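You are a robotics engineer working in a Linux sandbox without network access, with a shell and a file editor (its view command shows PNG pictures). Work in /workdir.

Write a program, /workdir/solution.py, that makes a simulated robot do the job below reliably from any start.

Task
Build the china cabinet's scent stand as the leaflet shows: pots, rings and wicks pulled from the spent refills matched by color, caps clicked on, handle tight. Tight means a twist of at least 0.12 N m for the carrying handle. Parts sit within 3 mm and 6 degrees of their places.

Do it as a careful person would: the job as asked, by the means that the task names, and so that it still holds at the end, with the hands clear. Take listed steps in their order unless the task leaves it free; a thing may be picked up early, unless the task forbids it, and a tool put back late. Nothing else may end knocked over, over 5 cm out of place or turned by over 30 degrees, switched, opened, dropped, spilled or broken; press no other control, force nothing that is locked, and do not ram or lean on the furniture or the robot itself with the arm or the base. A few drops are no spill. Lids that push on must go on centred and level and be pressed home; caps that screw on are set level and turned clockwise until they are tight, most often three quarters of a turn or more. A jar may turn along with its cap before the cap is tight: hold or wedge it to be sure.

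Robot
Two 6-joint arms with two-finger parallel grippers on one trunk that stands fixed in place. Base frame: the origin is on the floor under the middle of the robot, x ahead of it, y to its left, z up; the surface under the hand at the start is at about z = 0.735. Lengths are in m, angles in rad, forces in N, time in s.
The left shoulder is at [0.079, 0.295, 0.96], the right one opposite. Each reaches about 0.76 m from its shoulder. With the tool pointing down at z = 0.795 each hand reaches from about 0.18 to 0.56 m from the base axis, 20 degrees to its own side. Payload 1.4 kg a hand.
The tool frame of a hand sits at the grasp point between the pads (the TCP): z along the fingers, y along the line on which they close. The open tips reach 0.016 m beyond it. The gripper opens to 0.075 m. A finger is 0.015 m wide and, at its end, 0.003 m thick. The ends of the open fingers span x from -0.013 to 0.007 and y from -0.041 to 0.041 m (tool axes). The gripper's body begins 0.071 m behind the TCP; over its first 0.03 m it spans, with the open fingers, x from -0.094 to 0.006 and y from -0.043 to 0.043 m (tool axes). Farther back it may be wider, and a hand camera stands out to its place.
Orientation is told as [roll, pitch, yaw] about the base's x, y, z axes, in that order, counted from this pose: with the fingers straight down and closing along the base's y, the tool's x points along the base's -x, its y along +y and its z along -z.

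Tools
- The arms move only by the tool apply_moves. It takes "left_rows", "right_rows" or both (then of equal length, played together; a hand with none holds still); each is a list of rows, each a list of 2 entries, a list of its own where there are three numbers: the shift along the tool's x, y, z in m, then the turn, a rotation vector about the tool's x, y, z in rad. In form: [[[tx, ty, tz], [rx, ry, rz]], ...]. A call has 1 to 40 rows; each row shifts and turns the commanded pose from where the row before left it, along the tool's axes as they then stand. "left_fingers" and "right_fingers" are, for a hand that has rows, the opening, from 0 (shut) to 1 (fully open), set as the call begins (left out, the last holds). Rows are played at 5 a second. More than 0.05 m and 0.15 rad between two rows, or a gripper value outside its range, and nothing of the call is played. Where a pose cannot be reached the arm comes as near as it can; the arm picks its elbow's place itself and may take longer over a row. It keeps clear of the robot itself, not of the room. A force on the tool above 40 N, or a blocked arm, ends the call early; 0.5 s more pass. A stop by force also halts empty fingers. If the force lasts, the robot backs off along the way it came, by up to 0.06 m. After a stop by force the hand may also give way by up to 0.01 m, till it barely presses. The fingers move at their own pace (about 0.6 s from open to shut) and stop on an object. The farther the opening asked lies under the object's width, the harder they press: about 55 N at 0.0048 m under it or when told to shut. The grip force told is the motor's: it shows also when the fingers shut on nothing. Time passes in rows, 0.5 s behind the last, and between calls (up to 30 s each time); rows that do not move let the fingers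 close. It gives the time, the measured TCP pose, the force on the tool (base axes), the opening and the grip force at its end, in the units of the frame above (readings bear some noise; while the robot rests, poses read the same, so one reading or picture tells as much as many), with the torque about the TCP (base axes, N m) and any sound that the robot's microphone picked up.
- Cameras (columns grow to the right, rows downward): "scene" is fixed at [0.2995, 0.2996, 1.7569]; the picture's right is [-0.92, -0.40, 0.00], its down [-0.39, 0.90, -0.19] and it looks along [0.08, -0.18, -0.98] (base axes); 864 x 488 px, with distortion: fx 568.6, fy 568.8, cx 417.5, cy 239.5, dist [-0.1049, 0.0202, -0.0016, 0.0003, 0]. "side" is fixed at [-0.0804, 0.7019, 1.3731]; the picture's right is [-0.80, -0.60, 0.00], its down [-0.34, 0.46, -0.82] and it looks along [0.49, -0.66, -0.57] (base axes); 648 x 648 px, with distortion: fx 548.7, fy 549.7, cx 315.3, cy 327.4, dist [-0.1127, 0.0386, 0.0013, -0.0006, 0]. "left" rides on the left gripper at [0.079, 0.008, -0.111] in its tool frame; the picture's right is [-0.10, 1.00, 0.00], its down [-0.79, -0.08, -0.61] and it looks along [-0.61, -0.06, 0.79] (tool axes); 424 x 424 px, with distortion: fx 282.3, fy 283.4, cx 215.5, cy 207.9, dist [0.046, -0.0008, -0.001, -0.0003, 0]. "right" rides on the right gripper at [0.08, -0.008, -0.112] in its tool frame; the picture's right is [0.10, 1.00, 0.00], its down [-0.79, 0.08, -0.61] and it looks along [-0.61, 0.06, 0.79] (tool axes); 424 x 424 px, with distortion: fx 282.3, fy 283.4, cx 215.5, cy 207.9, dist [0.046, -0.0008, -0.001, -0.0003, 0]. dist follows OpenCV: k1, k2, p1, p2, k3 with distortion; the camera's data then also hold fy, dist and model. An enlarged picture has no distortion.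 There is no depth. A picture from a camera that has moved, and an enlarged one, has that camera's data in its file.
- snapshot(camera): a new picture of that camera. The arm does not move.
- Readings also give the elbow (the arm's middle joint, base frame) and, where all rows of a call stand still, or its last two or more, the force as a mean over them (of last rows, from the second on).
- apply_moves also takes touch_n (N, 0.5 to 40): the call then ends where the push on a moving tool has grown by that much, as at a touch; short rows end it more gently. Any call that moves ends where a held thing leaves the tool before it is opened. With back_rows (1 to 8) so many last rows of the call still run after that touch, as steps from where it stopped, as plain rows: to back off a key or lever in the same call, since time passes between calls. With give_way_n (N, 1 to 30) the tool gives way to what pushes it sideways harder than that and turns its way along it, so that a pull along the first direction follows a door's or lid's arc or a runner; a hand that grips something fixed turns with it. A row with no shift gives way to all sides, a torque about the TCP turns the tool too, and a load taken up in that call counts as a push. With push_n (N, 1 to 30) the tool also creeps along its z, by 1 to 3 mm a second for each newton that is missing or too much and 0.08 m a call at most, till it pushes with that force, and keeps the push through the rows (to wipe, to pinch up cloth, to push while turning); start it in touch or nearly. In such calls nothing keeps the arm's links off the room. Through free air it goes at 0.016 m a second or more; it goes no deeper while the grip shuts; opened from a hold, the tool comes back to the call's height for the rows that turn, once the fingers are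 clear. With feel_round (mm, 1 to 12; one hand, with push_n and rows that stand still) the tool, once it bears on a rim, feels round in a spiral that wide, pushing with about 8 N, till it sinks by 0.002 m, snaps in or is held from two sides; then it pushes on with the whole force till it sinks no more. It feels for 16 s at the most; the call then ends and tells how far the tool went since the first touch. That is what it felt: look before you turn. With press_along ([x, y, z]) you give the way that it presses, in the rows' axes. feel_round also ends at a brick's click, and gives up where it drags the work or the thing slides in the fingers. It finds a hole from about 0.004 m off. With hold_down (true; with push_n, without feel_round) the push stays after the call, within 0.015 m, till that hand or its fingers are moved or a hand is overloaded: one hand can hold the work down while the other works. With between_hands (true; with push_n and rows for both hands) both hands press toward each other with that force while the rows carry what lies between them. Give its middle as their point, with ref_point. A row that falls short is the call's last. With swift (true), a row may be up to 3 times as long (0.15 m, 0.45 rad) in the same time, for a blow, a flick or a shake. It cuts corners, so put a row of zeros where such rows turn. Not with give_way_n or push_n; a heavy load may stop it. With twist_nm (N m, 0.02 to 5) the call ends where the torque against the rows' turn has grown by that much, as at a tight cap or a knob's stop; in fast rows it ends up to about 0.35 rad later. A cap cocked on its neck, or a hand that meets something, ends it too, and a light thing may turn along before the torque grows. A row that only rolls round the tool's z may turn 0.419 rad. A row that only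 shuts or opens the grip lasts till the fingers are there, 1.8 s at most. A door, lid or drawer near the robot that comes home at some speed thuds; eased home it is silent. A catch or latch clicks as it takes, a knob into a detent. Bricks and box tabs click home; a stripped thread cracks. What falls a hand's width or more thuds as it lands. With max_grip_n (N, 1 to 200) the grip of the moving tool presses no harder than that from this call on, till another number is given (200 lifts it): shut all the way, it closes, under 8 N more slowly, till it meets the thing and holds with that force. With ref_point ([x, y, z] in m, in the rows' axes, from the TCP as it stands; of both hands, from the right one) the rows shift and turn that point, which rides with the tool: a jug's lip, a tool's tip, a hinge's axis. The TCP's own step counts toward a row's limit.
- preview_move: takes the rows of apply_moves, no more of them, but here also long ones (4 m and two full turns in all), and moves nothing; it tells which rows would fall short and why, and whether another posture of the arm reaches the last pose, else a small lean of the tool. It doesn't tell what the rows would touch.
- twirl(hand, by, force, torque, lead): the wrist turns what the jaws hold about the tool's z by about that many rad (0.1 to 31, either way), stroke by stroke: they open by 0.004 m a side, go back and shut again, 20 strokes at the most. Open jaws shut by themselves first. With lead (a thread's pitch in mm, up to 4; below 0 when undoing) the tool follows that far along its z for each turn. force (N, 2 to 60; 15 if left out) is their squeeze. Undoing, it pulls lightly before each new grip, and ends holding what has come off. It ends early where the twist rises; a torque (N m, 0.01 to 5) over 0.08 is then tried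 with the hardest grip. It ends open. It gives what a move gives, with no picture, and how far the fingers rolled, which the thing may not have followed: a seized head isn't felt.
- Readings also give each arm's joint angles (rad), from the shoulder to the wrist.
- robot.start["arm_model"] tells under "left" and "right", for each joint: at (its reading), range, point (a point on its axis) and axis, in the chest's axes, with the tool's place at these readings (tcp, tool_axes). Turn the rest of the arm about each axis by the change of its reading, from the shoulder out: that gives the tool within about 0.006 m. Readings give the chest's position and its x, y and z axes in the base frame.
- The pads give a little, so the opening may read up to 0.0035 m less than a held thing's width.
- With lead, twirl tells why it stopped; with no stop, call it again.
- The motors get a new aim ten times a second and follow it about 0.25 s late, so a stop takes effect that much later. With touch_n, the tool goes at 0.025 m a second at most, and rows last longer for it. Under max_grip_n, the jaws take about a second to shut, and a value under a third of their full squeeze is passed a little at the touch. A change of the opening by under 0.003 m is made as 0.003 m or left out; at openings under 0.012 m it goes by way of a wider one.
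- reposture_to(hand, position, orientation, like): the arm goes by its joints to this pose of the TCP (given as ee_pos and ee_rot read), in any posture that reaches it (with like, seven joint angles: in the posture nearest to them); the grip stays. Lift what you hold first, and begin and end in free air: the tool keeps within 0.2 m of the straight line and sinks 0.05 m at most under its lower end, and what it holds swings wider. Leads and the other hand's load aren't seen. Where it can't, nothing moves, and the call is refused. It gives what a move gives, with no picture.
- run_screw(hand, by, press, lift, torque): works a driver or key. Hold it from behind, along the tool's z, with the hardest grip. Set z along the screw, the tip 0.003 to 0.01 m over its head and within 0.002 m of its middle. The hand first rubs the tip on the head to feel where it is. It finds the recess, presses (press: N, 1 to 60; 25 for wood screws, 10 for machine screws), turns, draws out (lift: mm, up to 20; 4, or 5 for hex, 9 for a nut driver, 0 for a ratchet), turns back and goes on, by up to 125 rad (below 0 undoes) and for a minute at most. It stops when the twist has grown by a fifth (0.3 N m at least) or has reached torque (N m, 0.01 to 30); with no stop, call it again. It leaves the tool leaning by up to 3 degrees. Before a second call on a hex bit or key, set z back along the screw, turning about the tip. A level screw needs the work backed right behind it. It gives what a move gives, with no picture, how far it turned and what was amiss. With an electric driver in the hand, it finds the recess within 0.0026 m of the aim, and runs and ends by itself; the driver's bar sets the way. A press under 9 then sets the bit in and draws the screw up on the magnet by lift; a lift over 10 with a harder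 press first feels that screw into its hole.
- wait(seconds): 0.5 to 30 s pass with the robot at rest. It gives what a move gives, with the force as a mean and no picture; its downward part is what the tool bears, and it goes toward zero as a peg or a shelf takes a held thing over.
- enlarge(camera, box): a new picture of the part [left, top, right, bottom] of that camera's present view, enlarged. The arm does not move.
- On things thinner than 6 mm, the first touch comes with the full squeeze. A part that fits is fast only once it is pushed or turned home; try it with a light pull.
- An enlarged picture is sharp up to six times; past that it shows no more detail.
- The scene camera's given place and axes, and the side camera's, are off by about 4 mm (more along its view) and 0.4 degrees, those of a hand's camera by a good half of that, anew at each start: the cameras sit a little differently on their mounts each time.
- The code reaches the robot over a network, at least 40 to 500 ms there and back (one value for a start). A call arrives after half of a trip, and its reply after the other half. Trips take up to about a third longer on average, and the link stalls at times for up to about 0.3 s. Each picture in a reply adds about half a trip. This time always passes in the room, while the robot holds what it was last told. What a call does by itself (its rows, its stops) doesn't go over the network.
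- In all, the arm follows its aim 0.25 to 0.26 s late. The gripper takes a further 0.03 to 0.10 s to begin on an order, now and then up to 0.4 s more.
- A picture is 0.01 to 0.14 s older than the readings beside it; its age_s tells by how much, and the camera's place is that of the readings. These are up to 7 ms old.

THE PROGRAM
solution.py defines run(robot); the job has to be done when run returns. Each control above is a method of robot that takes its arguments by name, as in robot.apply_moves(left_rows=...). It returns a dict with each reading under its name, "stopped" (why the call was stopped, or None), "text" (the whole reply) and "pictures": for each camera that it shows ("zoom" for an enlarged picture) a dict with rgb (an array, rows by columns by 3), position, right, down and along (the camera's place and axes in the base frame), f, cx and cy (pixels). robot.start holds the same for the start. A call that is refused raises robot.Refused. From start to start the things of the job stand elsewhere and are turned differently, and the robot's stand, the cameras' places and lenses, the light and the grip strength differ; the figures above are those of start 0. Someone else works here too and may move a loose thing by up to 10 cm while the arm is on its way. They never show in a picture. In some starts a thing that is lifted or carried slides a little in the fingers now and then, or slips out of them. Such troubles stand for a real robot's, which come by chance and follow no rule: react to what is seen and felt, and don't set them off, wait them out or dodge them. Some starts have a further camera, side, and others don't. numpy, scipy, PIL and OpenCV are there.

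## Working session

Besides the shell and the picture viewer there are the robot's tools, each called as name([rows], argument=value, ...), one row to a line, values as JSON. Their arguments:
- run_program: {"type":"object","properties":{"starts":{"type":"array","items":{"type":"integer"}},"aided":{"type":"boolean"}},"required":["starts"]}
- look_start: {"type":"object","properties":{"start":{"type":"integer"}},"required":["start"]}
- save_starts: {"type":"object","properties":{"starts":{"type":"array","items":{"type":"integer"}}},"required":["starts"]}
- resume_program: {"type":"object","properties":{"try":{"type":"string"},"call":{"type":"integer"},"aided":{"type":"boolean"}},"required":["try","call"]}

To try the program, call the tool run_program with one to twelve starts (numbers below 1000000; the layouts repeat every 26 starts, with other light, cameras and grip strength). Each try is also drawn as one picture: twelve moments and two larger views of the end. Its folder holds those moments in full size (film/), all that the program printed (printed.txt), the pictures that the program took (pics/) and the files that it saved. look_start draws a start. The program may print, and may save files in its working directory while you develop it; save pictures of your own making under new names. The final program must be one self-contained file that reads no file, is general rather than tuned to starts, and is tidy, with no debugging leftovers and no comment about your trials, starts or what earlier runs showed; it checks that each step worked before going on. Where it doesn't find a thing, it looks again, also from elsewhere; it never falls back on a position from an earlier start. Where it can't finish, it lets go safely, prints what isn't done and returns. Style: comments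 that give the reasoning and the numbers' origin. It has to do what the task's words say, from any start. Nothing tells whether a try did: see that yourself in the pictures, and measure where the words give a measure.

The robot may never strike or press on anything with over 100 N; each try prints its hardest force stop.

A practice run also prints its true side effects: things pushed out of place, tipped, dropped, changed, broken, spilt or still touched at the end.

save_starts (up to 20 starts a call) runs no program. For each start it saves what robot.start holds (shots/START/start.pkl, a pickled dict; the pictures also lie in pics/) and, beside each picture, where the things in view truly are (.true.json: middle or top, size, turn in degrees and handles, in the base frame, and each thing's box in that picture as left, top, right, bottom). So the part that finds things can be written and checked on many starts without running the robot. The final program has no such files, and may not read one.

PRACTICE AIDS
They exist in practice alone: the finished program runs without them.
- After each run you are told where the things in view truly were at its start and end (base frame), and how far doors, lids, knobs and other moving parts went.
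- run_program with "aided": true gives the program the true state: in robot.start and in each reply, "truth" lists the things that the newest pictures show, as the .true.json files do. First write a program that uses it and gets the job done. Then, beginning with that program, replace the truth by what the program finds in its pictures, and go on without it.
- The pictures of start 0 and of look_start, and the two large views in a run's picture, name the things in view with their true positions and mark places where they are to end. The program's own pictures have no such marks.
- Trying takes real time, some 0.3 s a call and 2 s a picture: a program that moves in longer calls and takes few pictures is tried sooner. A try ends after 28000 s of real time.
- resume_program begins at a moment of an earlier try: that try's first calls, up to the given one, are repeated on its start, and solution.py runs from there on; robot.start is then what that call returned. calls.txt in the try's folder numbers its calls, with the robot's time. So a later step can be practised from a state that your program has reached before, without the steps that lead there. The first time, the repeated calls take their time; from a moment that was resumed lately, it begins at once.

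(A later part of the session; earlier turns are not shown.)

```bash
cd /workdir && cat src/g_job.py
```

```text
# -------------------------------------------------------------------- the job

# Heights of a part's foot: the wick's over the refill's and the pot's, the cap's on the pot's
# shoulder, and the handle's over the plate before it is turned.
WICK_IN_REFILL, WICK_IN_POT, CAP_ON_POT, HANDLE_ON_STUD = 0.005, 0.008, 0.0513, 0.007
SIDE_GRIP = Pose(UP * 0.018, hand_down(np.pi, np.pi / 2))  # the helping hand on a refill's body
BODY_WIDTH = 0.0414
ORDER = ("yellow", "purple", "red", "green")  # the far rings first, so that no hand reaches over a part
TIGHT = 0.12
# The lean that suits each part's seat best, and the most it may have. At 10 degrees the push on
# a cap passes through the wrist's soft joint instead of bending it.
SEAT_LEANS = {POT: (17, 52), REFILL: (23, 52), WICK: (23, 52), BOTTLE: (20, 52), CAP: (10, 33), HANDLE: (20, 52)}


class Job:
    def __init__(self, robot):
        self.arms = Arm(robot, "left"), Arm(robot, "right")
        self.arms[0].other, self.arms[1].other = self.arms[::-1]
        self.robot, self.room = robot, Room()
        self.eyes = Eyes(robot, self.room, self.arms)
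        self.stale = True  # whether things may have moved since the last survey
        note('job', self)

    # ---- getting about

    def travel(self, arm, target, opening=None):
        goal = arm.joints_for(target) if isinstance(target, Pose) else target
        if goal is None:
            raise Trouble(f"out of the {arm.name} arm's reach")
        if opening is not None and abs(opening - arm.width) > 0.004:
            arm.grip(opening)
        way = Space(self.room, arm).route(arm.q, goal, arm.width, arm.load)
        if way is None:
            raise Trouble(f"no clear way for the {arm.name} arm")
        arm.follow(way, 0.75 if arm.thing else 1)

    def park(self, arm):
        """Out of the way; what the hand holds stays as upright as it is."""
        if not arm.parked:
            pitch = np.clip(arm.q[1:4].sum() - arm.rest[1:3].sum(), Q_LOW[3], Q_HIGH[3])
            self.travel(arm, np.r_[arm.rest[:3], pitch, arm.q[4:]] if arm.thing else arm.rest)

    def viewpoint(self, arm, target, yaw, lean, back, height):
        """Takes the open hand over a point, as near to it as the arm reaches."""
        self.park(arm.other)
        out = np.arctan2(*(target - arm.base)[[1, 0]])
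        R = turn(heading(out + np.pi / 2) * -lean) @ hand_down(out + yaw)
        places = [Pose(target - heading(out) * (back + more) + UP * height, R) for more in np.arange(0, 0.4, 0.02)]
        self.travel(arm, next((p for p in places if arm.joints_for(p, 0.03) is not None), places[0]), FULL_OPENING)

    def calibrate(self, arm):
        """Six looks at the bare stand, with the wrist turned differently each time."""
        stand, views, found = self.room.stand, [], 0
        for yaw, lean, back in ((0, 0.15, 0.06), (0.9, 0, 0.09), (1.5, 0.1, 0.1), (0, 0.55, 0.12), (-0.9, 0, 0.09),
                                (-1.5, 0.1, 0.1)):
            self.viewpoint(arm, stand.p, yaw, lean, back, 0.17)
            views.append(arm.look())
            if len(views) in (1, 3):
                arm.find_fingers(views)
            found += arm.locate(views[-1], stand_edges, stand, start=lambda v, p: ring_shift(v, stand, p)) is not None
        note('cal', arm, found, views)
        if found < 4:
            raise Trouble(f"the {arm.name} hand's camera does not find the stand")
        arm.grey = grey_of(views[0], self.room.mat(lattice(span(0.14, 0.01), span(0.2, 0.01), [0])))

    def survey(self):
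        """Finds all loose things anew, with the arms out of the scene camera's view."""
        room = self.room
        for arm in self.arms:
            if room.leaflet:
                self.park(arm)
            elif not arm.parked:  # the hands start well above everything and go up and out from there
                arm.follow(np.linspace(arm.q, arm.rest, 30))
        top = self.eyes.overview()
        if room.leaflet:
            self.eyes.check_stand(top)
        else:
            self.eyes.find_fixtures(top)
        room.loose, room.missing = [], room.missing + room.loose
        self.eyes.find_parts(top)
        if room.missing:
            self.eyes.find_parts(self.eyes.overview())
        self.stale = False
        note('survey', self)

    def seek(self, solid, colour=None):
        """The loose things of a kind; if the scene camera shows none, the hands go looking."""
        def found():
            return [t for t in self.room.loose if t.solid is solid and colour in (None, t.colour)]

        for arm, y in product(self.arms, (0.05, 0.3)):
            if not found() and not arm.thing:
                self.viewpoint(arm, self.room.mat([0, arm.side * y, 0]), 0, -0.3, 0.05, 0.25)
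                self.eyes.find_parts(from_above(arm.look()))
        if not found():
            raise Trouble(f"the {Thing(solid, None, colour)} is nowhere to be seen")
        return found()

    # ---- taking and setting down

    def fetch(self, things, seat, errand, without=()):
        """Takes the handiest of these things, for its seat or for a move toward it."""
        best, most = np.array(SEAT_LEANS[things[0].solid]) * DEG
        leans = [(1.5 * (lean - best) ** 2, lean) for lean in LEANS if abs(lean) <= most]
        for thing in sorted(things, key=lambda t: min(norm(t.middle - arm.base) for arm in self.arms) - t.upright):
            move = Planner(self.room, self.arms, thing).first_move(seat, leans, without)
            if move:
                way, tool = move
                note('plan', self, thing, way, tool)
                return self.pick(way.arm, thing, tool, errand if way.rest is None else partial(self.set_down, rest=way.rest))
        raise Trouble(f"the {things[0]} is out of reach")

    def pick(self, arm, thing, tool, errand):
        """Takes a thing from the table, unless a close look calls for another plan."""
        expected = copy.copy(thing)
        width, opening = widths_for(thing.solid, thing.pose.inv() @ tool)
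        self.park(arm.other)
        self.travel(arm, tool.back(STAND_OFF), opening)
        self.eyes.inspect(arm, thing)
        self.eyes.check_colour(thing)
        twist = np.r_[thing.middle - expected.middle, ZERO]
        if thing.upright:  # its spin, which can't be seen, is what a refill has to come back with
            thing.pose = Pose(thing.pose.p, swing(expected.pose.z, thing.pose.z) @ expected.pose.R)
        else:
            twist[3:] = turn_of(swing(flat(expected.pose.z), flat(thing.pose.z)))
        tool = tool.moved(twist, expected.middle)
        options = [(10 * abs(spin) + 500 * less, tool.moved(np.r_[ZERO, UP * spin], tool.p).back(less))
                   for spin in span(8 * DEG, 4 * DEG) for less in (0, 0.003)]
        _, tool = plan_pick(Space(self.room, arm, [thing]), options, opening)
        if tool is None or thing.colour != expected.colour or norm(twist[3:]) > 30 * DEG:
            return note('replan', thing, tool is None, norm(twist[3:]))
        self.close_in(arm, tool + UP * -0.003 * (thing.solid is WICK))  # for a wick the tips brush the ground
        self.stale = True
        self.clasp(arm, thing, errand, GRIPS[thing.solid][1], width)
        self.room.loose.remove(thing)
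        if thing.solid is REFILL and not thing.home:
            thing.home = Pose(thing.pose.p, swing(thing.pose.z, UP) @ thing.pose.R)
        arm.shift(UP * LIFT, 0.012)

    @staticmethod
    def close_in(arm, tool):
        arm.go(tool.back(0.025))
        arm.go(tool, 0.01)
        arm.settle(tool, 1.0 * MM, tries=3)

    def clasp(self, arm, thing, errand, least, most):
        held = arm.pose.inv() @ thing.pose
        arm.grip(0)
        note('clasp', self, arm, thing, held)
        if not least - 0.004 < arm.width < most + 0.004:
            raise Trouble(f"the fingers shut to {arm.width / MM:.1f} mm on the {thing}")
        if arm.width < least + 0.002:  # the pads have brought its axis midway between them
            at = held.inv().p[2] * UP
            R = swing(held.z, held.z * [1, 0, 1]) @ held.R
            held = Pose(held(at) * [1, 0, 1] - R @ at, R)
        arm.thing, arm.held, arm.errand = thing, held, errand

    def let_go(self, arm, more=0.013):
        arm.thing, self.stale = None, True
        arm.grip(arm.width + more)
        arm.shift(-STAND_OFF * arm.pose.z, 0.015)

    def set_down(self, arm, rest):
        """Carries the tool to `rest` and there sets the held thing on the ground."""
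        thing = arm.thing
        self.park(arm.other)
        self.travel(arm, rest + UP * 0.03)
        if (rest @ arm.held).z[2] > 0.9:
            self.eyes.in_hand(arm)
            level = rest.moved(np.r_[ZERO, turn_of(swing((rest @ arm.held).z, UP))], rest.p)
            if plan_place(Space(self.room, arm), [(0, level + UP * 0.002)], *arm.load)[1]:
                rest = level
        skin = (rest @ arm.held)(thing.solid.skin)
        rest = rest + UP * (self.room.ground(skin) - skin[:, 2]).max()
        arm.go(rest + UP * 0.008, 0.01)
        arm.go(rest + UP * -0.003, 0.004)
        thing.pose = rest @ arm.held + flat(arm.pose.p - rest.p)
        self.room.loose.append(thing)
        self.let_go(arm)
        note('down', self, arm, thing)

    def put_aside(self, arm):
        """Sets the held thing down on any free spot: standing, or else the way it hangs."""
        thing, planner = arm.thing, Planner(self.room, self.arms, arm.thing)
        hanging = Pose(R=(arm.pose @ arm.held).R)
        hanging = hanging + -(flat(hanging.z) * thing.solid.height / 2 + UP * hanging(thing.solid.skin)[:, 2].min())
        for pose in [Pose(), hanging]:
            def there(spot):
                return plan_place(planner.spaces[arm], round_axis(Pose(spot), pose @ arm.held.inv()), *arm.load)

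            _, rest = cheapest(planner.spots(arm), there, 2)
            if rest:
                return self.set_down(arm, rest)
        raise Trouble(f"no room to set the {thing} down")

    # ---- putting a part on the stand

    def insert(self, arm, seat, without=(), spins=SPINS):
        """Lowers the held part on to its seat. Where it stops on the rim instead, it is lifted and
        tried a little nearer or farther, the direction that one camera judges worst."""
        entry, hover = ENTRY[arm.thing.solid]
        self.park(arm.other)
        _, tool = plan_place(Space(self.room, arm, without), round_axis(seat, arm.held.inv(), spins), *arm.load, hover)
        if tool:
            seat = tool @ arm.held
            self.travel(arm, tool + UP * hover)
            self.eyes.sight_stand(arm)
        for offset in np.array([0, 0, 2, -2, 4, -4]) * MM if tool else ():
            self.eyes.in_hand(arm)
            aim = seat + offset * unit(flat(tool.R[:, 0]))
            above = (aim + UP * (entry + 0.005)) @ arm.held.inv()
            arm.go(above, 0.01)
            self.eyes.sight_stand(arm)
            arm.settle(above, point=arm.held.p)
            note('above', self, arm, aim)
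            height = self.lower(arm, aim, entry - np.array([0, 4, 8, 13]) * MM)
            note('lowered', self, arm, aim, height)
            if height < entry - 4 * MM:
                return aim
            arm.shift(UP * 0.02, 0.01)
        if arm.thing.solid is not WICK:  # a fresh grip may do better; a wick would not stand
            arm.errand = self.put_aside
        raise Trouble(f"the {arm.thing} does not go in")

    @staticmethod
    def lower(arm, seat, heights):
        """Lowers the held part's foot step by step down the seat's axis; tells how high it stays."""
        level = arm.pose(arm.held.p)[2] - seat.p[2]
        for height in heights:
            arm.shift(0.5 * flat(seat.p - arm.pose(arm.held.p)) + UP * (height - level), 0.006)
            level = height
        return arm.pose(arm.held.p)[2] - seat.p[2]

    def leave(self, arm, seat):
        arm.thing.pose = seat
        self.room.built.append(arm.thing)
        self.let_go(arm)

    def check_seated(self, arm, thing):
        """Looks from outside whether a part that was let go sits home."""
        seat = thing.pose
        self.eyes.sight_stand(arm)
        self.room.built.remove(thing)
        self.room.loose.append(thing)
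        self.eyes.inspect(arm, thing, 3 * DEG)
        note('left', self, arm, thing, seat)
        if norm((thing.middle - seat(UP * thing.solid.height / 2)) * [1, 1, 0.8]) > 0.004:
            raise Trouble(f"the {thing} does not sit home")
        thing.pose = seat
        self.room.loose.remove(thing)
        self.room.built.append(thing)

    def seat_pot(self, arm):
        pot, seat = arm.thing, self.room.ring(arm.thing.colour)
        self.insert(arm, seat)
        self.leave(arm, seat)
        self.check_seated(arm, pot)

    def insert_wick(self, arm):
        wick, pot = arm.thing, self.room.placed(POT, arm.thing.colour)
        seat = pot.pose + UP * WICK_IN_POT
        self.lower(arm, self.insert(arm, seat, [pot]), np.array([28, 16, 6]) * MM)
        self.leave(arm, seat)
        self.check_seated(arm, wick)

    def cap_pot(self, arm):
        colour = next(c for c in ORDER if not self.room.placed(CAP, c))
        under = [self.room.placed(solid, colour) for solid in (POT, WICK)]
        seat = under[0].pose + UP * CAP_ON_POT
        self.insert(arm, seat, under)
        if not self.press(arm):
            arm.shift(UP * 0.05, 0.01)
            raise Trouble("the cap does not click")
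        arm.thing.colour = colour
        self.leave(arm, seat)

    def press(self, arm):
        """Presses the held cap down, harder each time, until it is heard to snap on."""
        rest, snapped = arm.aim, False
        for force in np.arange(8, 37, 4.0):
            try:
                arm.play(arm.line(arm.straining(rest, -UP * force, arm.held.p), 0.008))
            except Trouble:
                break
            finally:
                snapped = "snap" in arm.reply["text"] or "click" in arm.reply["text"]
                note('press', self, arm, force, arm.reply["text"])
            if snapped:
                break
        arm.play(arm.line(rest, 0.012))
        return snapped

    # ---- the wicks: one hand lifts the refill by its wick, the other holds the bottle against the pull

    def plan_meeting(self, arm, held):
        """Where the helper holds the bottle's body, level from the far side, while the other
        hand has it from above. Leaning the bottle a little spares both wrists."""
        spaces, options = {a: Space(self.room, a, other=False) for a in self.arms}, []
        facing = held.inv().R[:, 1]
        for x, y, z, yaw, tilt in product((0.3, 0.35, 0.4), (-0.08, 0, 0.08), (0.88, 0.91, 0.94), (75, 90, 105), (0, 15, 30)):
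            bottle = Pose([x, y, z], turn(UP * -arm.side * yaw * DEG) @ turn([0, -tilt * DEG, 0]))
            mine = bottle.spun(np.pi / 2 - np.arctan2(facing[1], facing[0])) @ held.inv()
            theirs = bottle @ SIDE_GRIP
            stations = [(arm, mine, 0.04, (REFILL, held)), (arm, mine + 0.085 * bottle.z, 0.04, None),
                        (arm.other, theirs, 0.065, None), (arm.other, theirs.back(STAND_OFF), 0.065, None)]
            postures = [a.joints_for(tool, 0.05) for a, tool, _, _ in stations]
            if all(q is not None for q in postures):
                options.append((sum(map(awkwardness, postures)) / 2 + (tilt * DEG) ** 2, (postures, stations)))

        def surcharge(item):
            gap = min(spaces[s[0]].gap(q, *s[1:]) for q, s in zip(*item))
            return narrowness(gap - 0.015), (item[1][0][1], item[1][2][1])

        _, meeting = cheapest(options, surcharge)
        if meeting is None:
            arm.errand = self.put_back
            raise Trouble("the hands have no room to meet")
        return meeting

    def pull_wick(self, arm):
        refill, helper = arm.thing, arm.other
        self.park(helper)
        self.eyes.in_hand(arm)
        mine, theirs = self.plan_meeting(arm, arm.held)
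        side_grip = (mine @ arm.held).inv() @ theirs
        self.travel(arm, mine)
        self.eyes.in_hand(arm)
        refill.pose = expected = arm.pose @ arm.held
        self.travel(helper, (expected @ side_grip).back(STAND_OFF), 0.068)
        self.eyes.inspect(helper, refill, 2 * DEG)
        refill.pose = expected + (refill.pose(side_grip.p) - expected(side_grip.p))
        self.close_in(helper, refill.pose @ side_grip)
        errand = partial(self.take_back, meeting=helper.q, grip=arm.held.inv())
        self.clasp(helper, refill, errand, BODY_WIDTH, BODY_WIDTH)
        start = arm.pose.p
        try:
            arm.shift(0.085 * refill.pose.z, 0.006)
        finally:
            note('pull', self, arm, arm.reply["text"])
            if "pop" in arm.reply["text"] or not (arm.lost or helper.lost or norm(arm.pose.p - start) < 0.06):
                refill.solid = BOTTLE
                arm.thing, arm.errand = Thing(WICK, refill.pose, refill.colour), self.insert_wick
                arm.held = arm.held @ Pose(UP * WICK_IN_REFILL)

    def take_back(self, helper, meeting, grip):
        """The helper's level hold can't set the bottle down, so the other hand takes it by its top."""
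        bottle, arm = helper.thing, helper.other
        grip, width = Pose(UP * GRIPS[bottle.solid][0], grip.R), GRIPS[bottle.solid][1]
        there = helper.true_at(meeting) @ helper.held @ grip
        self.travel(arm, there.back(STAND_OFF) + UP * 0.02, widths_for(bottle.solid, grip)[1])
        self.travel(helper, meeting)
        self.eyes.in_hand(helper)
        bottle.pose = expected = helper.pose @ helper.held
        arm.go((expected @ grip).back(STAND_OFF))
        self.eyes.inspect(arm, bottle, 4 * DEG)
        bottle.pose = Pose(bottle.pose.p, swing(expected.z, bottle.pose.z) @ expected.R)
        self.close_in(arm, bottle.pose @ grip)
        self.clasp(arm, bottle, self.put_back if bottle.solid is BOTTLE else self.pull_wick, width, width)
        self.let_go(helper, 0.025)

    def put_back(self, arm):
        """Stands a refill where and how it stood, or as nearly so as there is room for."""
        self.park(arm.other)
        options = [(min(20 * spin ** 2, 20) + 100 * norm(shift), (arm.thing.home + shift).spun(spin) @ arm.held.inv())
                   for spin in span(np.pi, 8 * DEG) for shift in [ZERO, *(0.025 * spokes(6))]]
        _, rest = plan_place(Space(self.room, arm), options, *arm.load)
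        if rest is None:
            return self.put_aside(arm)
        self.set_down(arm, rest)

    # ---- the handle

    def plan_stroke(self, arm, held, seat):
        """The longest clockwise turn that the arm can give the handle, as spins from first to last."""
        space, spins = Space(self.room, arm, other=False), np.arange(360, -360, -6) * DEG
        tools = [seat.spun(spin) @ held.inv() for spin in spins[:60]]
        postures = [arm.joints_for(tool, 0.08) for tool in tools]
        free = [q is not None and space.gap(q, tool, 0.046) > 0.004 for q, tool in zip(postures, tools)] * 2
        runs = [(next((n for n in range(36) if not free[i + n]), 36), i) for i in range(60)]
        length, first = max(runs)
        return spins[first:first + length]

    def start_handle(self, arm):
        """Sets the handle on the stud. From then on it is never lifted: the stand would come along."""
        seat = self.room.stand + UP * HANDLE_ON_STUD
        spins = self.plan_stroke(arm, arm.held, seat)
        if len(spins) < 8:
            arm.errand = self.put_aside
            raise Trouble("no room to turn the handle")
        self.insert(arm, seat, spins=spins[:4])
        self.screw(arm, seat, spins)

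    def screw(self, arm, seat, spins):
        """Turns the handle stroke by stroke, until it twice stops a twist well over the one asked for."""
        handle, grip = arm.thing, arm.held.inv()
        handle.pose, turned, stops = seat, 0.0, 0
        self.room.built.append(handle)
        arm.thing = None

        def spin_now():
            R = seat.R.T @ (arm.pose @ grip.inv()).R
            return spins.mean() + (np.arctan2(R[1, 0], R[0, 0]) - spins.mean() + np.pi) % (2 * np.pi) - np.pi

        def reading(spin):
            q = arm.joints_for(seat.spun(spin) @ grip, -0.1)
            if q is None:
                raise Trouble("the handle is out of reach")
            return forward(arm.base, q)[0]

        def aims(last, step, rise):
            first = spin_now()
            return [reading(spin) + offset + UP * (rise - min(turned / (2 * np.pi), 4) * MM)  # 4 turns of 1 mm
                    for spin in np.linspace(first, last, int(abs(first - last) / step) + 2)[1:]]

        offset = arm.aim.p - reading(spin_now()).p  # with the few newtons down that keep the thread engaged
        while turned < 14 * np.pi:
            first = spin_now()
            try:
                # Slowly toward the end, as the arm runs on for a quarter of a second after a stop.
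                arm.play(aims(spins[-1], 0.125 if turned < 6 * np.pi else 0.06, 0), twist_nm=TIGHT * (1.6 + 0.4 * stops))
                stops = 0
            except Trouble as stop:
                if "torque" not in str(stop):
                    raise
                stops = 1 if first - spin_now() > 0.6 else stops + 1
            turned += first - spin_now()
            note('stroke', self, arm, turned, stops)
            if stops == 2:
                self.room.tight = True
                return self.let_go(arm)
            arm.grip(0.046)
            arm.play(aims(spins[0], 0.135, 0.004))
            arm.grip(0)
            if abs(arm.width - GRIPS[HANDLE][1]) > 0.004:
                raise Trouble("the fingers miss the handle")
        raise Trouble("the handle does not come tight")

    # ---- the order of work

    def undone(self):
        """The steps that are still open, in the leaflet's order; a refill that has fallen or strayed comes first."""
        room = self.room
        steps = [(solid, colour) for solid in (POT, WICK, CAP) for colour in ORDER]
        strays = [(BOTTLE, t.colour) for t in room.loose if t.solid is BOTTLE and not (t.upright and norm(t.pose.p - t.home.p) < 0.04)]
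        return strays + [step for step in steps if not room.placed(*step)] + [(HANDLE, None)] * (not room.tight)

    def advance(self):
        """Does the next piece of work; False when there is none."""
        room = self.room
        busy = sorted((arm for arm in self.arms if arm.thing), key=lambda arm: arm.thing.solid is not WICK)
        if busy:
            busy[0].errand(busy[0])
            return True
        if self.stale:
            self.survey()
        for arm in self.arms:
            if arm.grey is None:
                self.calibrate(arm)
        if not self.undone():
            return False
        solid, colour = self.undone()[0]
        pot, wick = room.placed(POT, colour), room.placed(WICK, colour)
        if solid is BOTTLE:
            self.fetch(self.seek(BOTTLE, colour), self.seek(BOTTLE, colour)[0].home, self.put_back)
        elif solid is POT:
            self.fetch(self.seek(POT, colour), room.ring(colour), self.seat_pot)
        elif solid is WICK and any(t.solid is WICK and t.colour == colour for t in room.loose + room.missing):
            self.fetch(self.seek(WICK, colour), pot.pose + UP * WICK_IN_POT, self.insert_wick, [pot])
        elif solid is WICK:
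            self.fetch(self.seek(REFILL, colour), pot.pose, self.pull_wick, [pot])
        elif solid is CAP:
            self.fetch(self.seek(CAP), pot.pose + UP * CAP_ON_POT, self.cap_pot, [pot, wick])
        else:
            self.fetch(self.seek(HANDLE), room.stand + UP * HANDLE_ON_STUD, self.start_handle)
        return True

    def recover(self):
        """Gets the hands clear after a setback and looks what has moved. What is still held stays held."""
        self.stale = True
        self.arms[0].call("wait", seconds=0.5)
        for arm in self.arms:
            thing, lost = arm.thing, arm.lost
            if lost or thing and thing is arm.other.thing and not arm.other.lost and arm.width > arm.other.width:
                arm.thing = None
            if lost and arm.other.thing is not thing:
                thing.pose = arm.pose @ arm.held
                self.room.missing.append(thing)
        for arm in self.arms:
            if not arm.thing and not arm.parked:
                arm.grip(min(arm.width + 0.015, FULL_OPENING) if arm.width > 0.002 else 0.04)
                for step in (-0.05 * arm.pose.z, 0.05 * UP):
                    if arm.joints_for(arm.pose + step, 0.02) is not None:
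                        arm.shift(step)
        self.survey()


def run(robot):
    job, fewest, tries = Job(robot), np.inf, 0
    while tries < 20:  # a step takes two to eight pieces of work if all goes well
        tries += 1
        try:
            if not job.advance():
                print("The scent stand is built.")
                return
        except Trouble as trouble:
            print(f"Setback: {trouble}.")
            tries += 1
            try:
                job.recover()
            except Trouble as trouble:
                print(f"Setback: {trouble}.")
        if len(job.undone()) < fewest:
            fewest, tries = len(job.undone()), 0
    print("Not done:", ", ".join(str(Thing(solid, None, colour)) for solid, colour in job.undone()))
```

```bash
cd /workdir && cat dev/xb.py dev/mock.py dev/b.sh dev/full.py dev/show.py dev/ov.py dev/mont.py
```

```text
import pickle,time
np.set_printoptions(precision=4,suppress=True,linewidth=200)
LOG=[];LIMIT=[1300,3300]
SOLIDS=dict(POT=POT,BOTTLE=BOTTLE,REFILL=REFILL,WICK=WICK,CAP=CAP,HANDLE=HANDLE,STUD=STUD)
def sname(s): return [k for k,v in SOLIDS.items() if v is s][0]
class Pk(pickle.Pickler):
    def persistent_id(s,o): return sname(o) if isinstance(o,Solid) else None
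class Un(pickle.Unpickler):
    def persistent_load(s,k): return SOLIDS[k]
class Proxy:
    def __init__(s,robot): s.r=robot;s.n=0;s.start=robot.start;s.Refused=robot.Refused;s.last=None
    def __getattr__(s,k):
        if k.startswith('__') or k=='r': raise AttributeError(k)
        f=getattr(s.r,k)
        def g(**kw):
            s.n+=1
            if s.n>LIMIT[0] or time.time()-T0>LIMIT[1]: raise SystemExit('dev limit')
            s.last=f(**kw);s.t=s.last.get('t',getattr(s,'t',0))
            return s.last
        return g
    def __getstate__(s): return dict(n=s.n,start=s.start,last=None)
def ckpt(name,job):
    job.arms[0].call('wait',seconds=0.5)
    with open(f'ck_{name}.pkl','wb') as f: Pk(f).dump(job)
    print('CKPT',name,'call',job.robot.n,'t',job.arms[0].reply['t'],'cpu',round(time.process_time()))
def restore(run,name,robot):
    import glob
    job=Un(open(glob.glob(f'/workdir/runs/{run}*/ck_{name}.pkl')[0],'rb')).load();job.robot.r=robot.r;job.robot.Refused=robot.Refused;return job
def PR(p): return None if p is None else (p.p.copy(),p.R.copy())
def keep(tag,view,**k):
    if view is None: return None
    LOG.append(dict(tag=tag,rgb=view.rgb,p=view.pose.p,R=view.pose.R,f=view.f,c=view.centre,dist=view.dist,**k));return view
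def save(): pickle.dump(LOG,open('log.pkl','wb'))
def find(r,name): return [t for t in r['truth'] if name in t['name']]
def tr(robot,*names,cam='side'):
    r=robot.snapshot(camera=cam);return [(t['name'][:12],t['centre'],t['tilt'],t['yaw']) for name in names for t in find(r,name)]
def st(a,tag,why=None):
    extra=[l for l in a.reply['text'].split('\n') if not l.startswith(('left_','right_','chest','t:','left joints','right joints'))]
    print(tag,'t',a.reply['t'],'lag',np.round((a.aim.p-a.read.p)*1e3,1),'F',np.round(a.force,1),'T',a.torque,'w',a.width,a.reply[a.name+'_gripper_force'],'|',' ; '.join(extra)[:400])
def ball(P,r): return np.array(P)+r*np.vstack([EYE,-EYE])
def fixed_zoom(robot,cam,P,rad,tag):
    v=View(robot.start['pictures'][cam]);P=np.array(P);r=robot.enlarge(camera=cam,box=v.box_round(ball(P,rad),60));return keep(tag,View(r['pictures']['zoom']),truth=r.get('truth'))
def jl(a,tag=''):
    LOG.append(dict(tag='joint',name=a.name,note=tag,qa=inverse(a.base,a.aim),q=a.q,F=a.force,T=a.torque,base=a.base,read=PR(a.read),aim=PR(a.aim)))
run_job=run
def run(robot):
    import sys,types,os
    m=types.ModuleType(Proxy.__module__);m.__dict__.update(globals());sys.modules[Proxy.__module__]=m
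    try: main(Proxy(robot))
    finally: save()
# ---- hooks of the job
import io,types
class Sk(pickle.Pickler):
    def persistent_id(s,o):
        if isinstance(o,Solid): return sname(o)
        if isinstance(o,(Proxy,types.MethodType,partial,Clues)) or isinstance(o,types.FunctionType) and '<locals>' in o.__qualname__: return 'none'
        return None
    def reducer_override(s,o):
        if isinstance(o,View):
            d={k:v for k,v in o.__dict__.items() if k not in('rgb','smooth')};return (View.__new__,(View,),d) if 0 else (mkobj,('View',d))
        if isinstance(o,Arm): return (mkobj,('Arm',{}),{k:v for k,v in o.__dict__.items() if k!='reply'})
        return NotImplemented
def mkobj(n,d):
    c=globals()[n];o=c.__new__(c);o.__dict__.update(d);return o
def dumps(*o):
    f=io.BytesIO();Sk(f).dump(o);return f.getvalue()
def snap(eyes,arm,*more): return dumps(eyes,arm,*more)
T0=time.time();JOB=[]
def now():
    j=JOB[0];return f"[{j.robot.n:4d} t{getattr(j.robot,'t',0):5.0f} r{time.time()-T0:5.0f} c{time.process_time():4.0f}]"
KIND={'pot':'pot','refill':'wick','empty refill':'refill','wick':'wick','cap':'cap','handle':'handle'}
def truth_of(thing,pose=None,T=None):
    T=T if T is not None else (JOB[0].robot.last or {}).get('truth') or []
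    pose=pose or thing.pose
    c=pose(UP*(0.045 if thing.solid is REFILL else thing.solid.height/2))
    T=[t for t in T if KIND[thing.solid.name] in t['name']]
    if not T: return 'no truth'
    t=min(T,key=lambda t:norm(t['centre']-c))
    return f"est-true {np.round((c-t['centre'])*1e3,1)} tilt {np.arccos(np.clip(pose.z[2],-1,1))/DEG:.1f}/{t['tilt']} yaw {np.arctan2(pose.z[1],pose.z[0])/DEG:.0f}/{t['yaw']}"
def lean_of(arm): return round(np.arccos(np.clip(-arm.pose.z[2],-1,1))/DEG)
def jpg(rgb): return cv2.imencode('.webp',rgb,[cv2.IMWRITE_WEBP_QUALITY,101])[1].tobytes()
def keep2(tag,view,**k):
    LOG.append(dict(tag=tag,img=jpg(view.rgb),p=view.pose.p,R=view.pose.R,f=view.f,c=view.centre,dist=view.dist,n=JOB[0].robot.n,truth=(JOB[0].robot.last or {}).get('truth'),**k))
PRESS=[]
def note(tag,*a):
    if tag=='found': return
    if tag=='cal':
        print(now(),'cal',a[0].name,a[1],'err deg',np.round(a[0].errors[:6]/DEG,1),'shift',np.round(a[0].errors[10:13]*1e3,1))
    elif tag=='top': keep2('top',a[1],state=dumps(a[0]))
    elif tag=='survey':
        r=a[0].room;print(now(),'survey loose',len(r.loose),'built',len(r.built),'missing',[str(t) for t in r.missing])
    elif tag=='stand':
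        eyes,arm,view,located,before=a;keep2('stand',view,state=before,ok=located is not None)
        print(now(),'  stand',arm.name,'FAILED' if located is None else f'moved {np.round((located.pose@view.pose.inv())(eyes.room.stand.p)*1e3-eyes.room.stand.p*1e3,1)}')
    elif tag=='close':
        eyes,arm,view,thing,pose,pivot,turns,shifts,spread,score,found,fit=a
        keep2('close',view,state=dumps(eyes,arm,thing,pose,pivot,turns,shifts,spread),name=str(thing),held=arm.thing is thing,score=score,share=fit.share,fit=PR(fit.pose),found=PR(found))
        print(now(),'  close',arm.name,thing,'held' if arm.thing is thing else '',f'score {score:.2f} share {fit.share:.2f}/{fit.count} moved',np.round(fit.twist[:3]*1e3,1),np.round(fit.twist[3:]/DEG,1),truth_of(thing,fit.pose))
    elif tag=='clasp': print(now(),'clasp',a[1].name,a[2],'lean',lean_of(a[1]),'w',a[1].width)
    elif tag=='down': print(now(),'down',a[1].name,a[2],a[2].pose.p)
    elif tag=='above': print(now(),'above',a[1].name,a[1].thing,'lean',lean_of(a[1]),'miss',np.round((a[1].pose(a[1].held.p)-a[2].p)*1e3,1))
    elif tag=='lowered': print(now(),'lowered',a[1].thing,'height',round(a[3]*1e3,1),'miss',np.round((a[1].pose(a[1].held.p)-a[2].p)*1e3,1)[:2])
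    elif tag=='left': print(now(),'left',a[2],'off seat',np.round((a[2].pose.p-a[3].p)*1e3,1))
    elif tag=='press': print(now(),'press',a[2],'lag',np.round((a[1].aim.p-a[1].read.p)*1e3),'F',a[1].force,'snap' in a[3])
    elif tag=='pull': print(now(),'pull',[l for l in a[2].split('\n') if 'heard' in l],'w',a[1].width)
    elif tag=='stroke': print(now(),'stroke turned',round(a[2]/DEG),'stops',a[3],'T',a[1].torque)
    elif tag=='check': print(now(),'check stand',f'share {a[1].share:.2f}/{a[1].count}',np.round(a[1].twist[:2]*1e3,1),round(a[1].twist[5]/DEG,1))
    elif tag=='plan': print(now(),'plan',a[1],a[2].arm.name,f'cost {a[2].cost:.1f} at',a[1].middle,'rest',a[2].rest and a[2].rest.p)
    elif tag=='job': JOB[:]=[a[0]];a[0].eyes.robot=a[0].robot
    else: print(now(),tag,*a)
"""Offline job for checking plans: the surveyed layout, perfect tracking, no physics."""
import os,sys,glob,pickle,time
sys.path.insert(0,'/workdir/dev')
exec(''.join(open(f).read() for f in sorted(glob.glob('/workdir/src/[a-g]_*.py'))))
np.set_printoptions(precision=3,suppress=True,linewidth=200)
SOLIDS=dict(POT=POT,BOTTLE=BOTTLE,REFILL=REFILL,WICK=WICK,CAP=CAP,HANDLE=HANDLE,STUD=STUD)
FIX=pickle.load(open('/workdir/dev/fix.pkl','rb'));PARTS=pickle.load(open('/workdir/dev/parts.pkl','rb'))
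EV=[]
def lean_of(arm): return round(np.arccos(np.clip(-arm.pose.z[2],-1,1))/DEG)
def note(tag,*a):
    if tag=='clasp': EV.append(f"{a[1].name[0]}:{a[2].solid.name[:3]}{lean_of(a[1])}")
    if tag=='replan': EV.append('?')
    if tag=='down': EV.append('v' if a[2].upright else '_')
    if tag=='press': arm=a[1];EV.append(f"P{lean_of(arm)}/{0.2/np.abs(jacobian(arm.base,arm.q)[2]/STIFFNESS).max():.0f}N")
    if tag=='stroke' and not a[3] and a[2]<4: EV.append(f"s{a[2]/DEG:.0f}")
class Mock:
    class Refused(Exception): pass
    def __init__(s,n): s.start=pickle.load(open(f'/workdir/shots/{n}/start.pkl','rb'));s.r={k:v for k,v in s.start.items() if k!='pictures'};s.t=0;s.calls=0;s.turned=0;s.want=0
    def apply_moves(s,**k):
        s.r.update(stopped=None,text='heard: snap');s.calls+=1
        for arm in s.job.arms:
            n=arm.name;sign=-arm.side
            if n+'_fingers' in k: s.r[n+'_width']=k[n+'_fingers']*.075 or s.want
            if n+'_rows' not in k: continue
            P=arm.aim;s.t+=.7+.2*len(k[n+'_rows'])
            for p,r in k[n+'_rows']:
                assert norm(p)<=.05 and norm(r)<=.15,(p,r)
                N=P@Pose(p,turn(r));q=inverse(arm.base,N)
                if q is None or (q<Q_LOW-.1).any() or (q>Q_HIGH+.09).any(): s.r['text']='out of reach';break
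                P=N
                if 'twist_nm' in k:
                    s.turned+=norm(r)
                    if s.turned>8*np.pi: s.r['stopped']='torque';break
            q=inverse(arm.base,P);s.r[n+'_ee_pos']=P.p;s.r[n+'_ee_rot']=Rotation.from_matrix(P.R@FINGERS_DOWN).as_euler('xyz')
            s.r[n+'_joint angles']=[sign*q[0],q[1],0,q[2],q[3],sign*q[4]+np.pi/2,sign*q[5]]
        return dict(s.r)
class Blind(Eyes):
    def sight_stand(s,arm): pass
    def inspect(s,*a): pass
    def check_colour(s,*a): pass
    def in_hand(s,arm): return True
RNG=np.random.default_rng(int(os.environ.get('SEED',0)))
class MJob(Job):
    def survey(s):
        for a in s.arms: s.park(a)
        for t in s.room.loose:
            if getattr(t,'moved',0):
                t.moved=0;d=np.r_[RNG.normal(size=2)*3e-3,0]
                if t.upright: t.pose=Pose(flat(t.pose.p)+d+UP*MAT_Z)
                else: t.pose=lying(t.solid,flat(t.middle)+d+UP*MAT_Z,np.arctan2(t.pose.z[1],t.pose.z[0])+RNG.normal()*7*DEG,t.solid.height/2)
        s.stale=False
    def clasp(s,arm,thing,errand,least,most):
        thing.moved=1
        s.robot.want=least if most<least+.012 and RNG.random()<.7 else most;Job.clasp(s,arm,thing,errand,least,most)
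def job_for(s):
    m=Mock(s);job=m.job=MJob(m);r=job.room;r.stand,r.mat,r.leaflet=[Pose(*p) for p in FIX[s][1]];r.missing=[];job.eyes.__class__=Blind
    for a in job.arms: a.errors[:]=0;a.grey=1;a.follow(np.linspace(a.q,a.rest,30))
    r.loose=[Thing(SOLIDS[k],Pose(p,R),c) for k,c,p,R in PARTS[s]];return job
def build(job,wicks=True):
    r=job.room
    for c in HUES:
        pot=[t for t in r.loose if t.solid is POT and t.colour==c][0];r.loose.remove(pot);pot.pose=r.ring(c);r.built.append(pot)
        if wicks: r.built.append(Thing(WICK,r.ring(c)+UP*0.008,c));b=[t for t in r.loose if t.solid is REFILL and t.colour==c][0];b.solid=BOTTLE;b.home=b.pose
if __name__=='__main__':
    for s in map(int,sys.argv[2:]):
        job=job_for(s);EV.clear();t0=time.time()
        if sys.argv[1]=='caps': build(job)
        try:
            for i in range(90):
                if not job.advance(): break
            else: EV.append('LOOP')
        except Trouble as e: EV.append('TROUBLE '+str(e))
        print(s,f'sim {job.robot.t:.0f} calls {job.robot.calls} cpu {time.time()-t0:.0f}',' '.join(EV),flush=True)
#!/bin/bash
# experiment build: library + helpers + given experiment files
cd /workdir; cat src/[a-g]_*.py dev/xb.py $(for f in "$@"; do echo dev/$f; done) > solution.py; python3 -m py_compile solution.py
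def main(robot): run_job(robot)
import sys,pickle,glob;sys.path.insert(0,'/workdir/dev')
from mont import mont
d=sorted(glob.glob('/workdir/runs/*'))[-1] if sys.argv[1]=='-' else sys.argv[1]
L=pickle.load(open(d+'/log.pkl','rb'));tags=sys.argv[4:]
L=[l for l in L if 'rgb' in l and (not tags or l['tag'] in tags)]
import cv2
ims=[cv2.resize(l['rgb'][...,::-1],None,fx=424/l['rgb'].shape[0],fy=424/l['rgb'].shape[0],interpolation=cv2.INTER_AREA) for l in L]
ims=[i[:,(i.shape[1]-424)//2:][:,:424].copy() for i in ims]
for i,l in zip(ims,L): cv2.putText(i,l['tag'],(30,14),0,.5,(0,255,255),1)
mont(ims,'/workdir/pics/m1.png',int(sys.argv[2]),float(sys.argv[3]))
import sys,glob,pickle
sys.path.insert(0,'/workdir/dev')
exec(''.join(open(f).read() for f in sorted(glob.glob('/workdir/src/[a-g]_*.py'))))
from mont import mont
np.set_printoptions(precision=4,suppress=True,linewidth=200)
def lview(l):
    R=l['R'];return View(dict(rgb=l['rgb'],right=R[:,0],down=R[:,1],along=R[:,2],position=l['p'],f=l['f'][0],fy=l['f'][1],cx=l['c'][0],cy=l['c'][1],dist=l['dist']))
def load(run,*tags):
    d=sorted(glob.glob(f'/workdir/runs/{run}*'))[0]
    return [l for l in pickle.load(open(d+'/log.pkl','rb')) if not tags or l['tag'] in tags]
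def draw(view,points,scale=1,im=None,col=(0,255,255),rad=1):
    if im is None: im=cv2.resize(view.rgb[...,::-1],None,fx=scale,fy=scale,interpolation=cv2.INTER_CUBIC)
    if len(points):
        for u in view.pixel(np.array(points)):
            if np.abs(u).max()<5000: cv2.circle(im,tuple(int(x) for x in ((u+.5)*scale-.5)*8),int(rad*8),col,-1,cv2.LINE_AA,3)
    return im
def medges(model,pose,view): return posed_edges(model(pose.inv()(view.pose.p)),pose)[:,:3]
def fit_shape(make,x0,views,poses,free,reaches=(14,10,6,4,3,2,2,2),prior=1.0,shown=None):
    """make(x)->model(eye). joint fit of the shape and per-view poses (free: 6 sigmas)"""
    x=np.array(x0,float);tw=[np.zeros(6) for _ in views];n=len(x)
    for reach in reaches:
        H=np.zeros((n+6*len(views),)*2);g=np.zeros(len(H));res=[]
        for k,(v,P) in enumerate(zip(views,poses)):
            Q=P.moved(tw[k],P.p);eye=Q.inv()(v.pose.p)
            E=posed_edges(make(x)(eye),Q);ok=v.inside(E[:,:3])
            if shown: ok&=shown(v,E[:,:3])
            E=E[ok];uv,nrm,off,found=seek_edges(v,E,reach)
            J=np.zeros((len(E),len(H)))
            for i in range(n):
                y=x.copy();y[i]+=0.02;E2=posed_edges(make(y)(eye),Q)
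                d=norm(E2[None,:,:3]-E[:,None,:3]);j=d.argmin(1)
                J[:,i]=((v.pixel(E2[j,:3])-uv)*nrm).sum(1)/0.02*(d.min(1)<1e-4)
            G=np.stack([((v.pixel(E[:,:3]+1e-5*e)-uv)*nrm).sum(1)*1e5 for e in EYE],1)
            J[:,n+6*k:n+6*k+6]=np.hstack([G,cross(E[:,:3]-Q.p,G)])
            w=found/(1+(off/max(reach/2,1))**2)**2
            H+=(J.T*w)@J;g+=(J.T*w)@off;res.append((np.abs(off)<1.2)[found].sum()/len(E))
        pr=np.r_[np.ones(n)/np.asarray(prior)**2,np.tile(1/np.array(free)**2,len(views))]
        s=np.linalg.solve(H+np.diag(pr),g-pr*np.r_[x-x0,np.concatenate(tw)])
        x+=s[:n];tw=[t+s[n+6*k:n+6*k+6] for k,t in enumerate(tw)]
    return x,tw,np.round(res,2)
import sys,cv2,numpy as np
def mont(files,out,cols,scale=1.0,label=True):
    ims=[cv2.imread(f) if isinstance(f,str) else f for f in files]
    ims=[cv2.resize(i,None,fx=scale,fy=scale,interpolation=cv2.INTER_AREA if scale<1 else cv2.INTER_CUBIC) for i in ims]
    h=max(i.shape[0] for i in ims);w=max(i.shape[1] for i in ims)
    rows=(len(ims)+cols-1)//cols
    M=np.zeros((h*rows,w*cols,3),np.uint8)
    for k,i in enumerate(ims):
        r,c=divmod(k,cols);M[r*h:r*h+i.shape[0],c*w:c*w+i.shape[1]]=i
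        if label:
            t=files[k] if isinstance(files[k],str) else str(k)
            t=t.replace('/pics','').replace('.png','')[-26:]
            cv2.putText(M,t,(c*w+3,r*h+12),0,0.4,(0,255,255),1)
    cv2.imwrite(out,M)
if __name__=='__main__':
    mont(sys.argv[4:],sys.argv[1],int(sys.argv[2]),float(sys.argv[3]))
```

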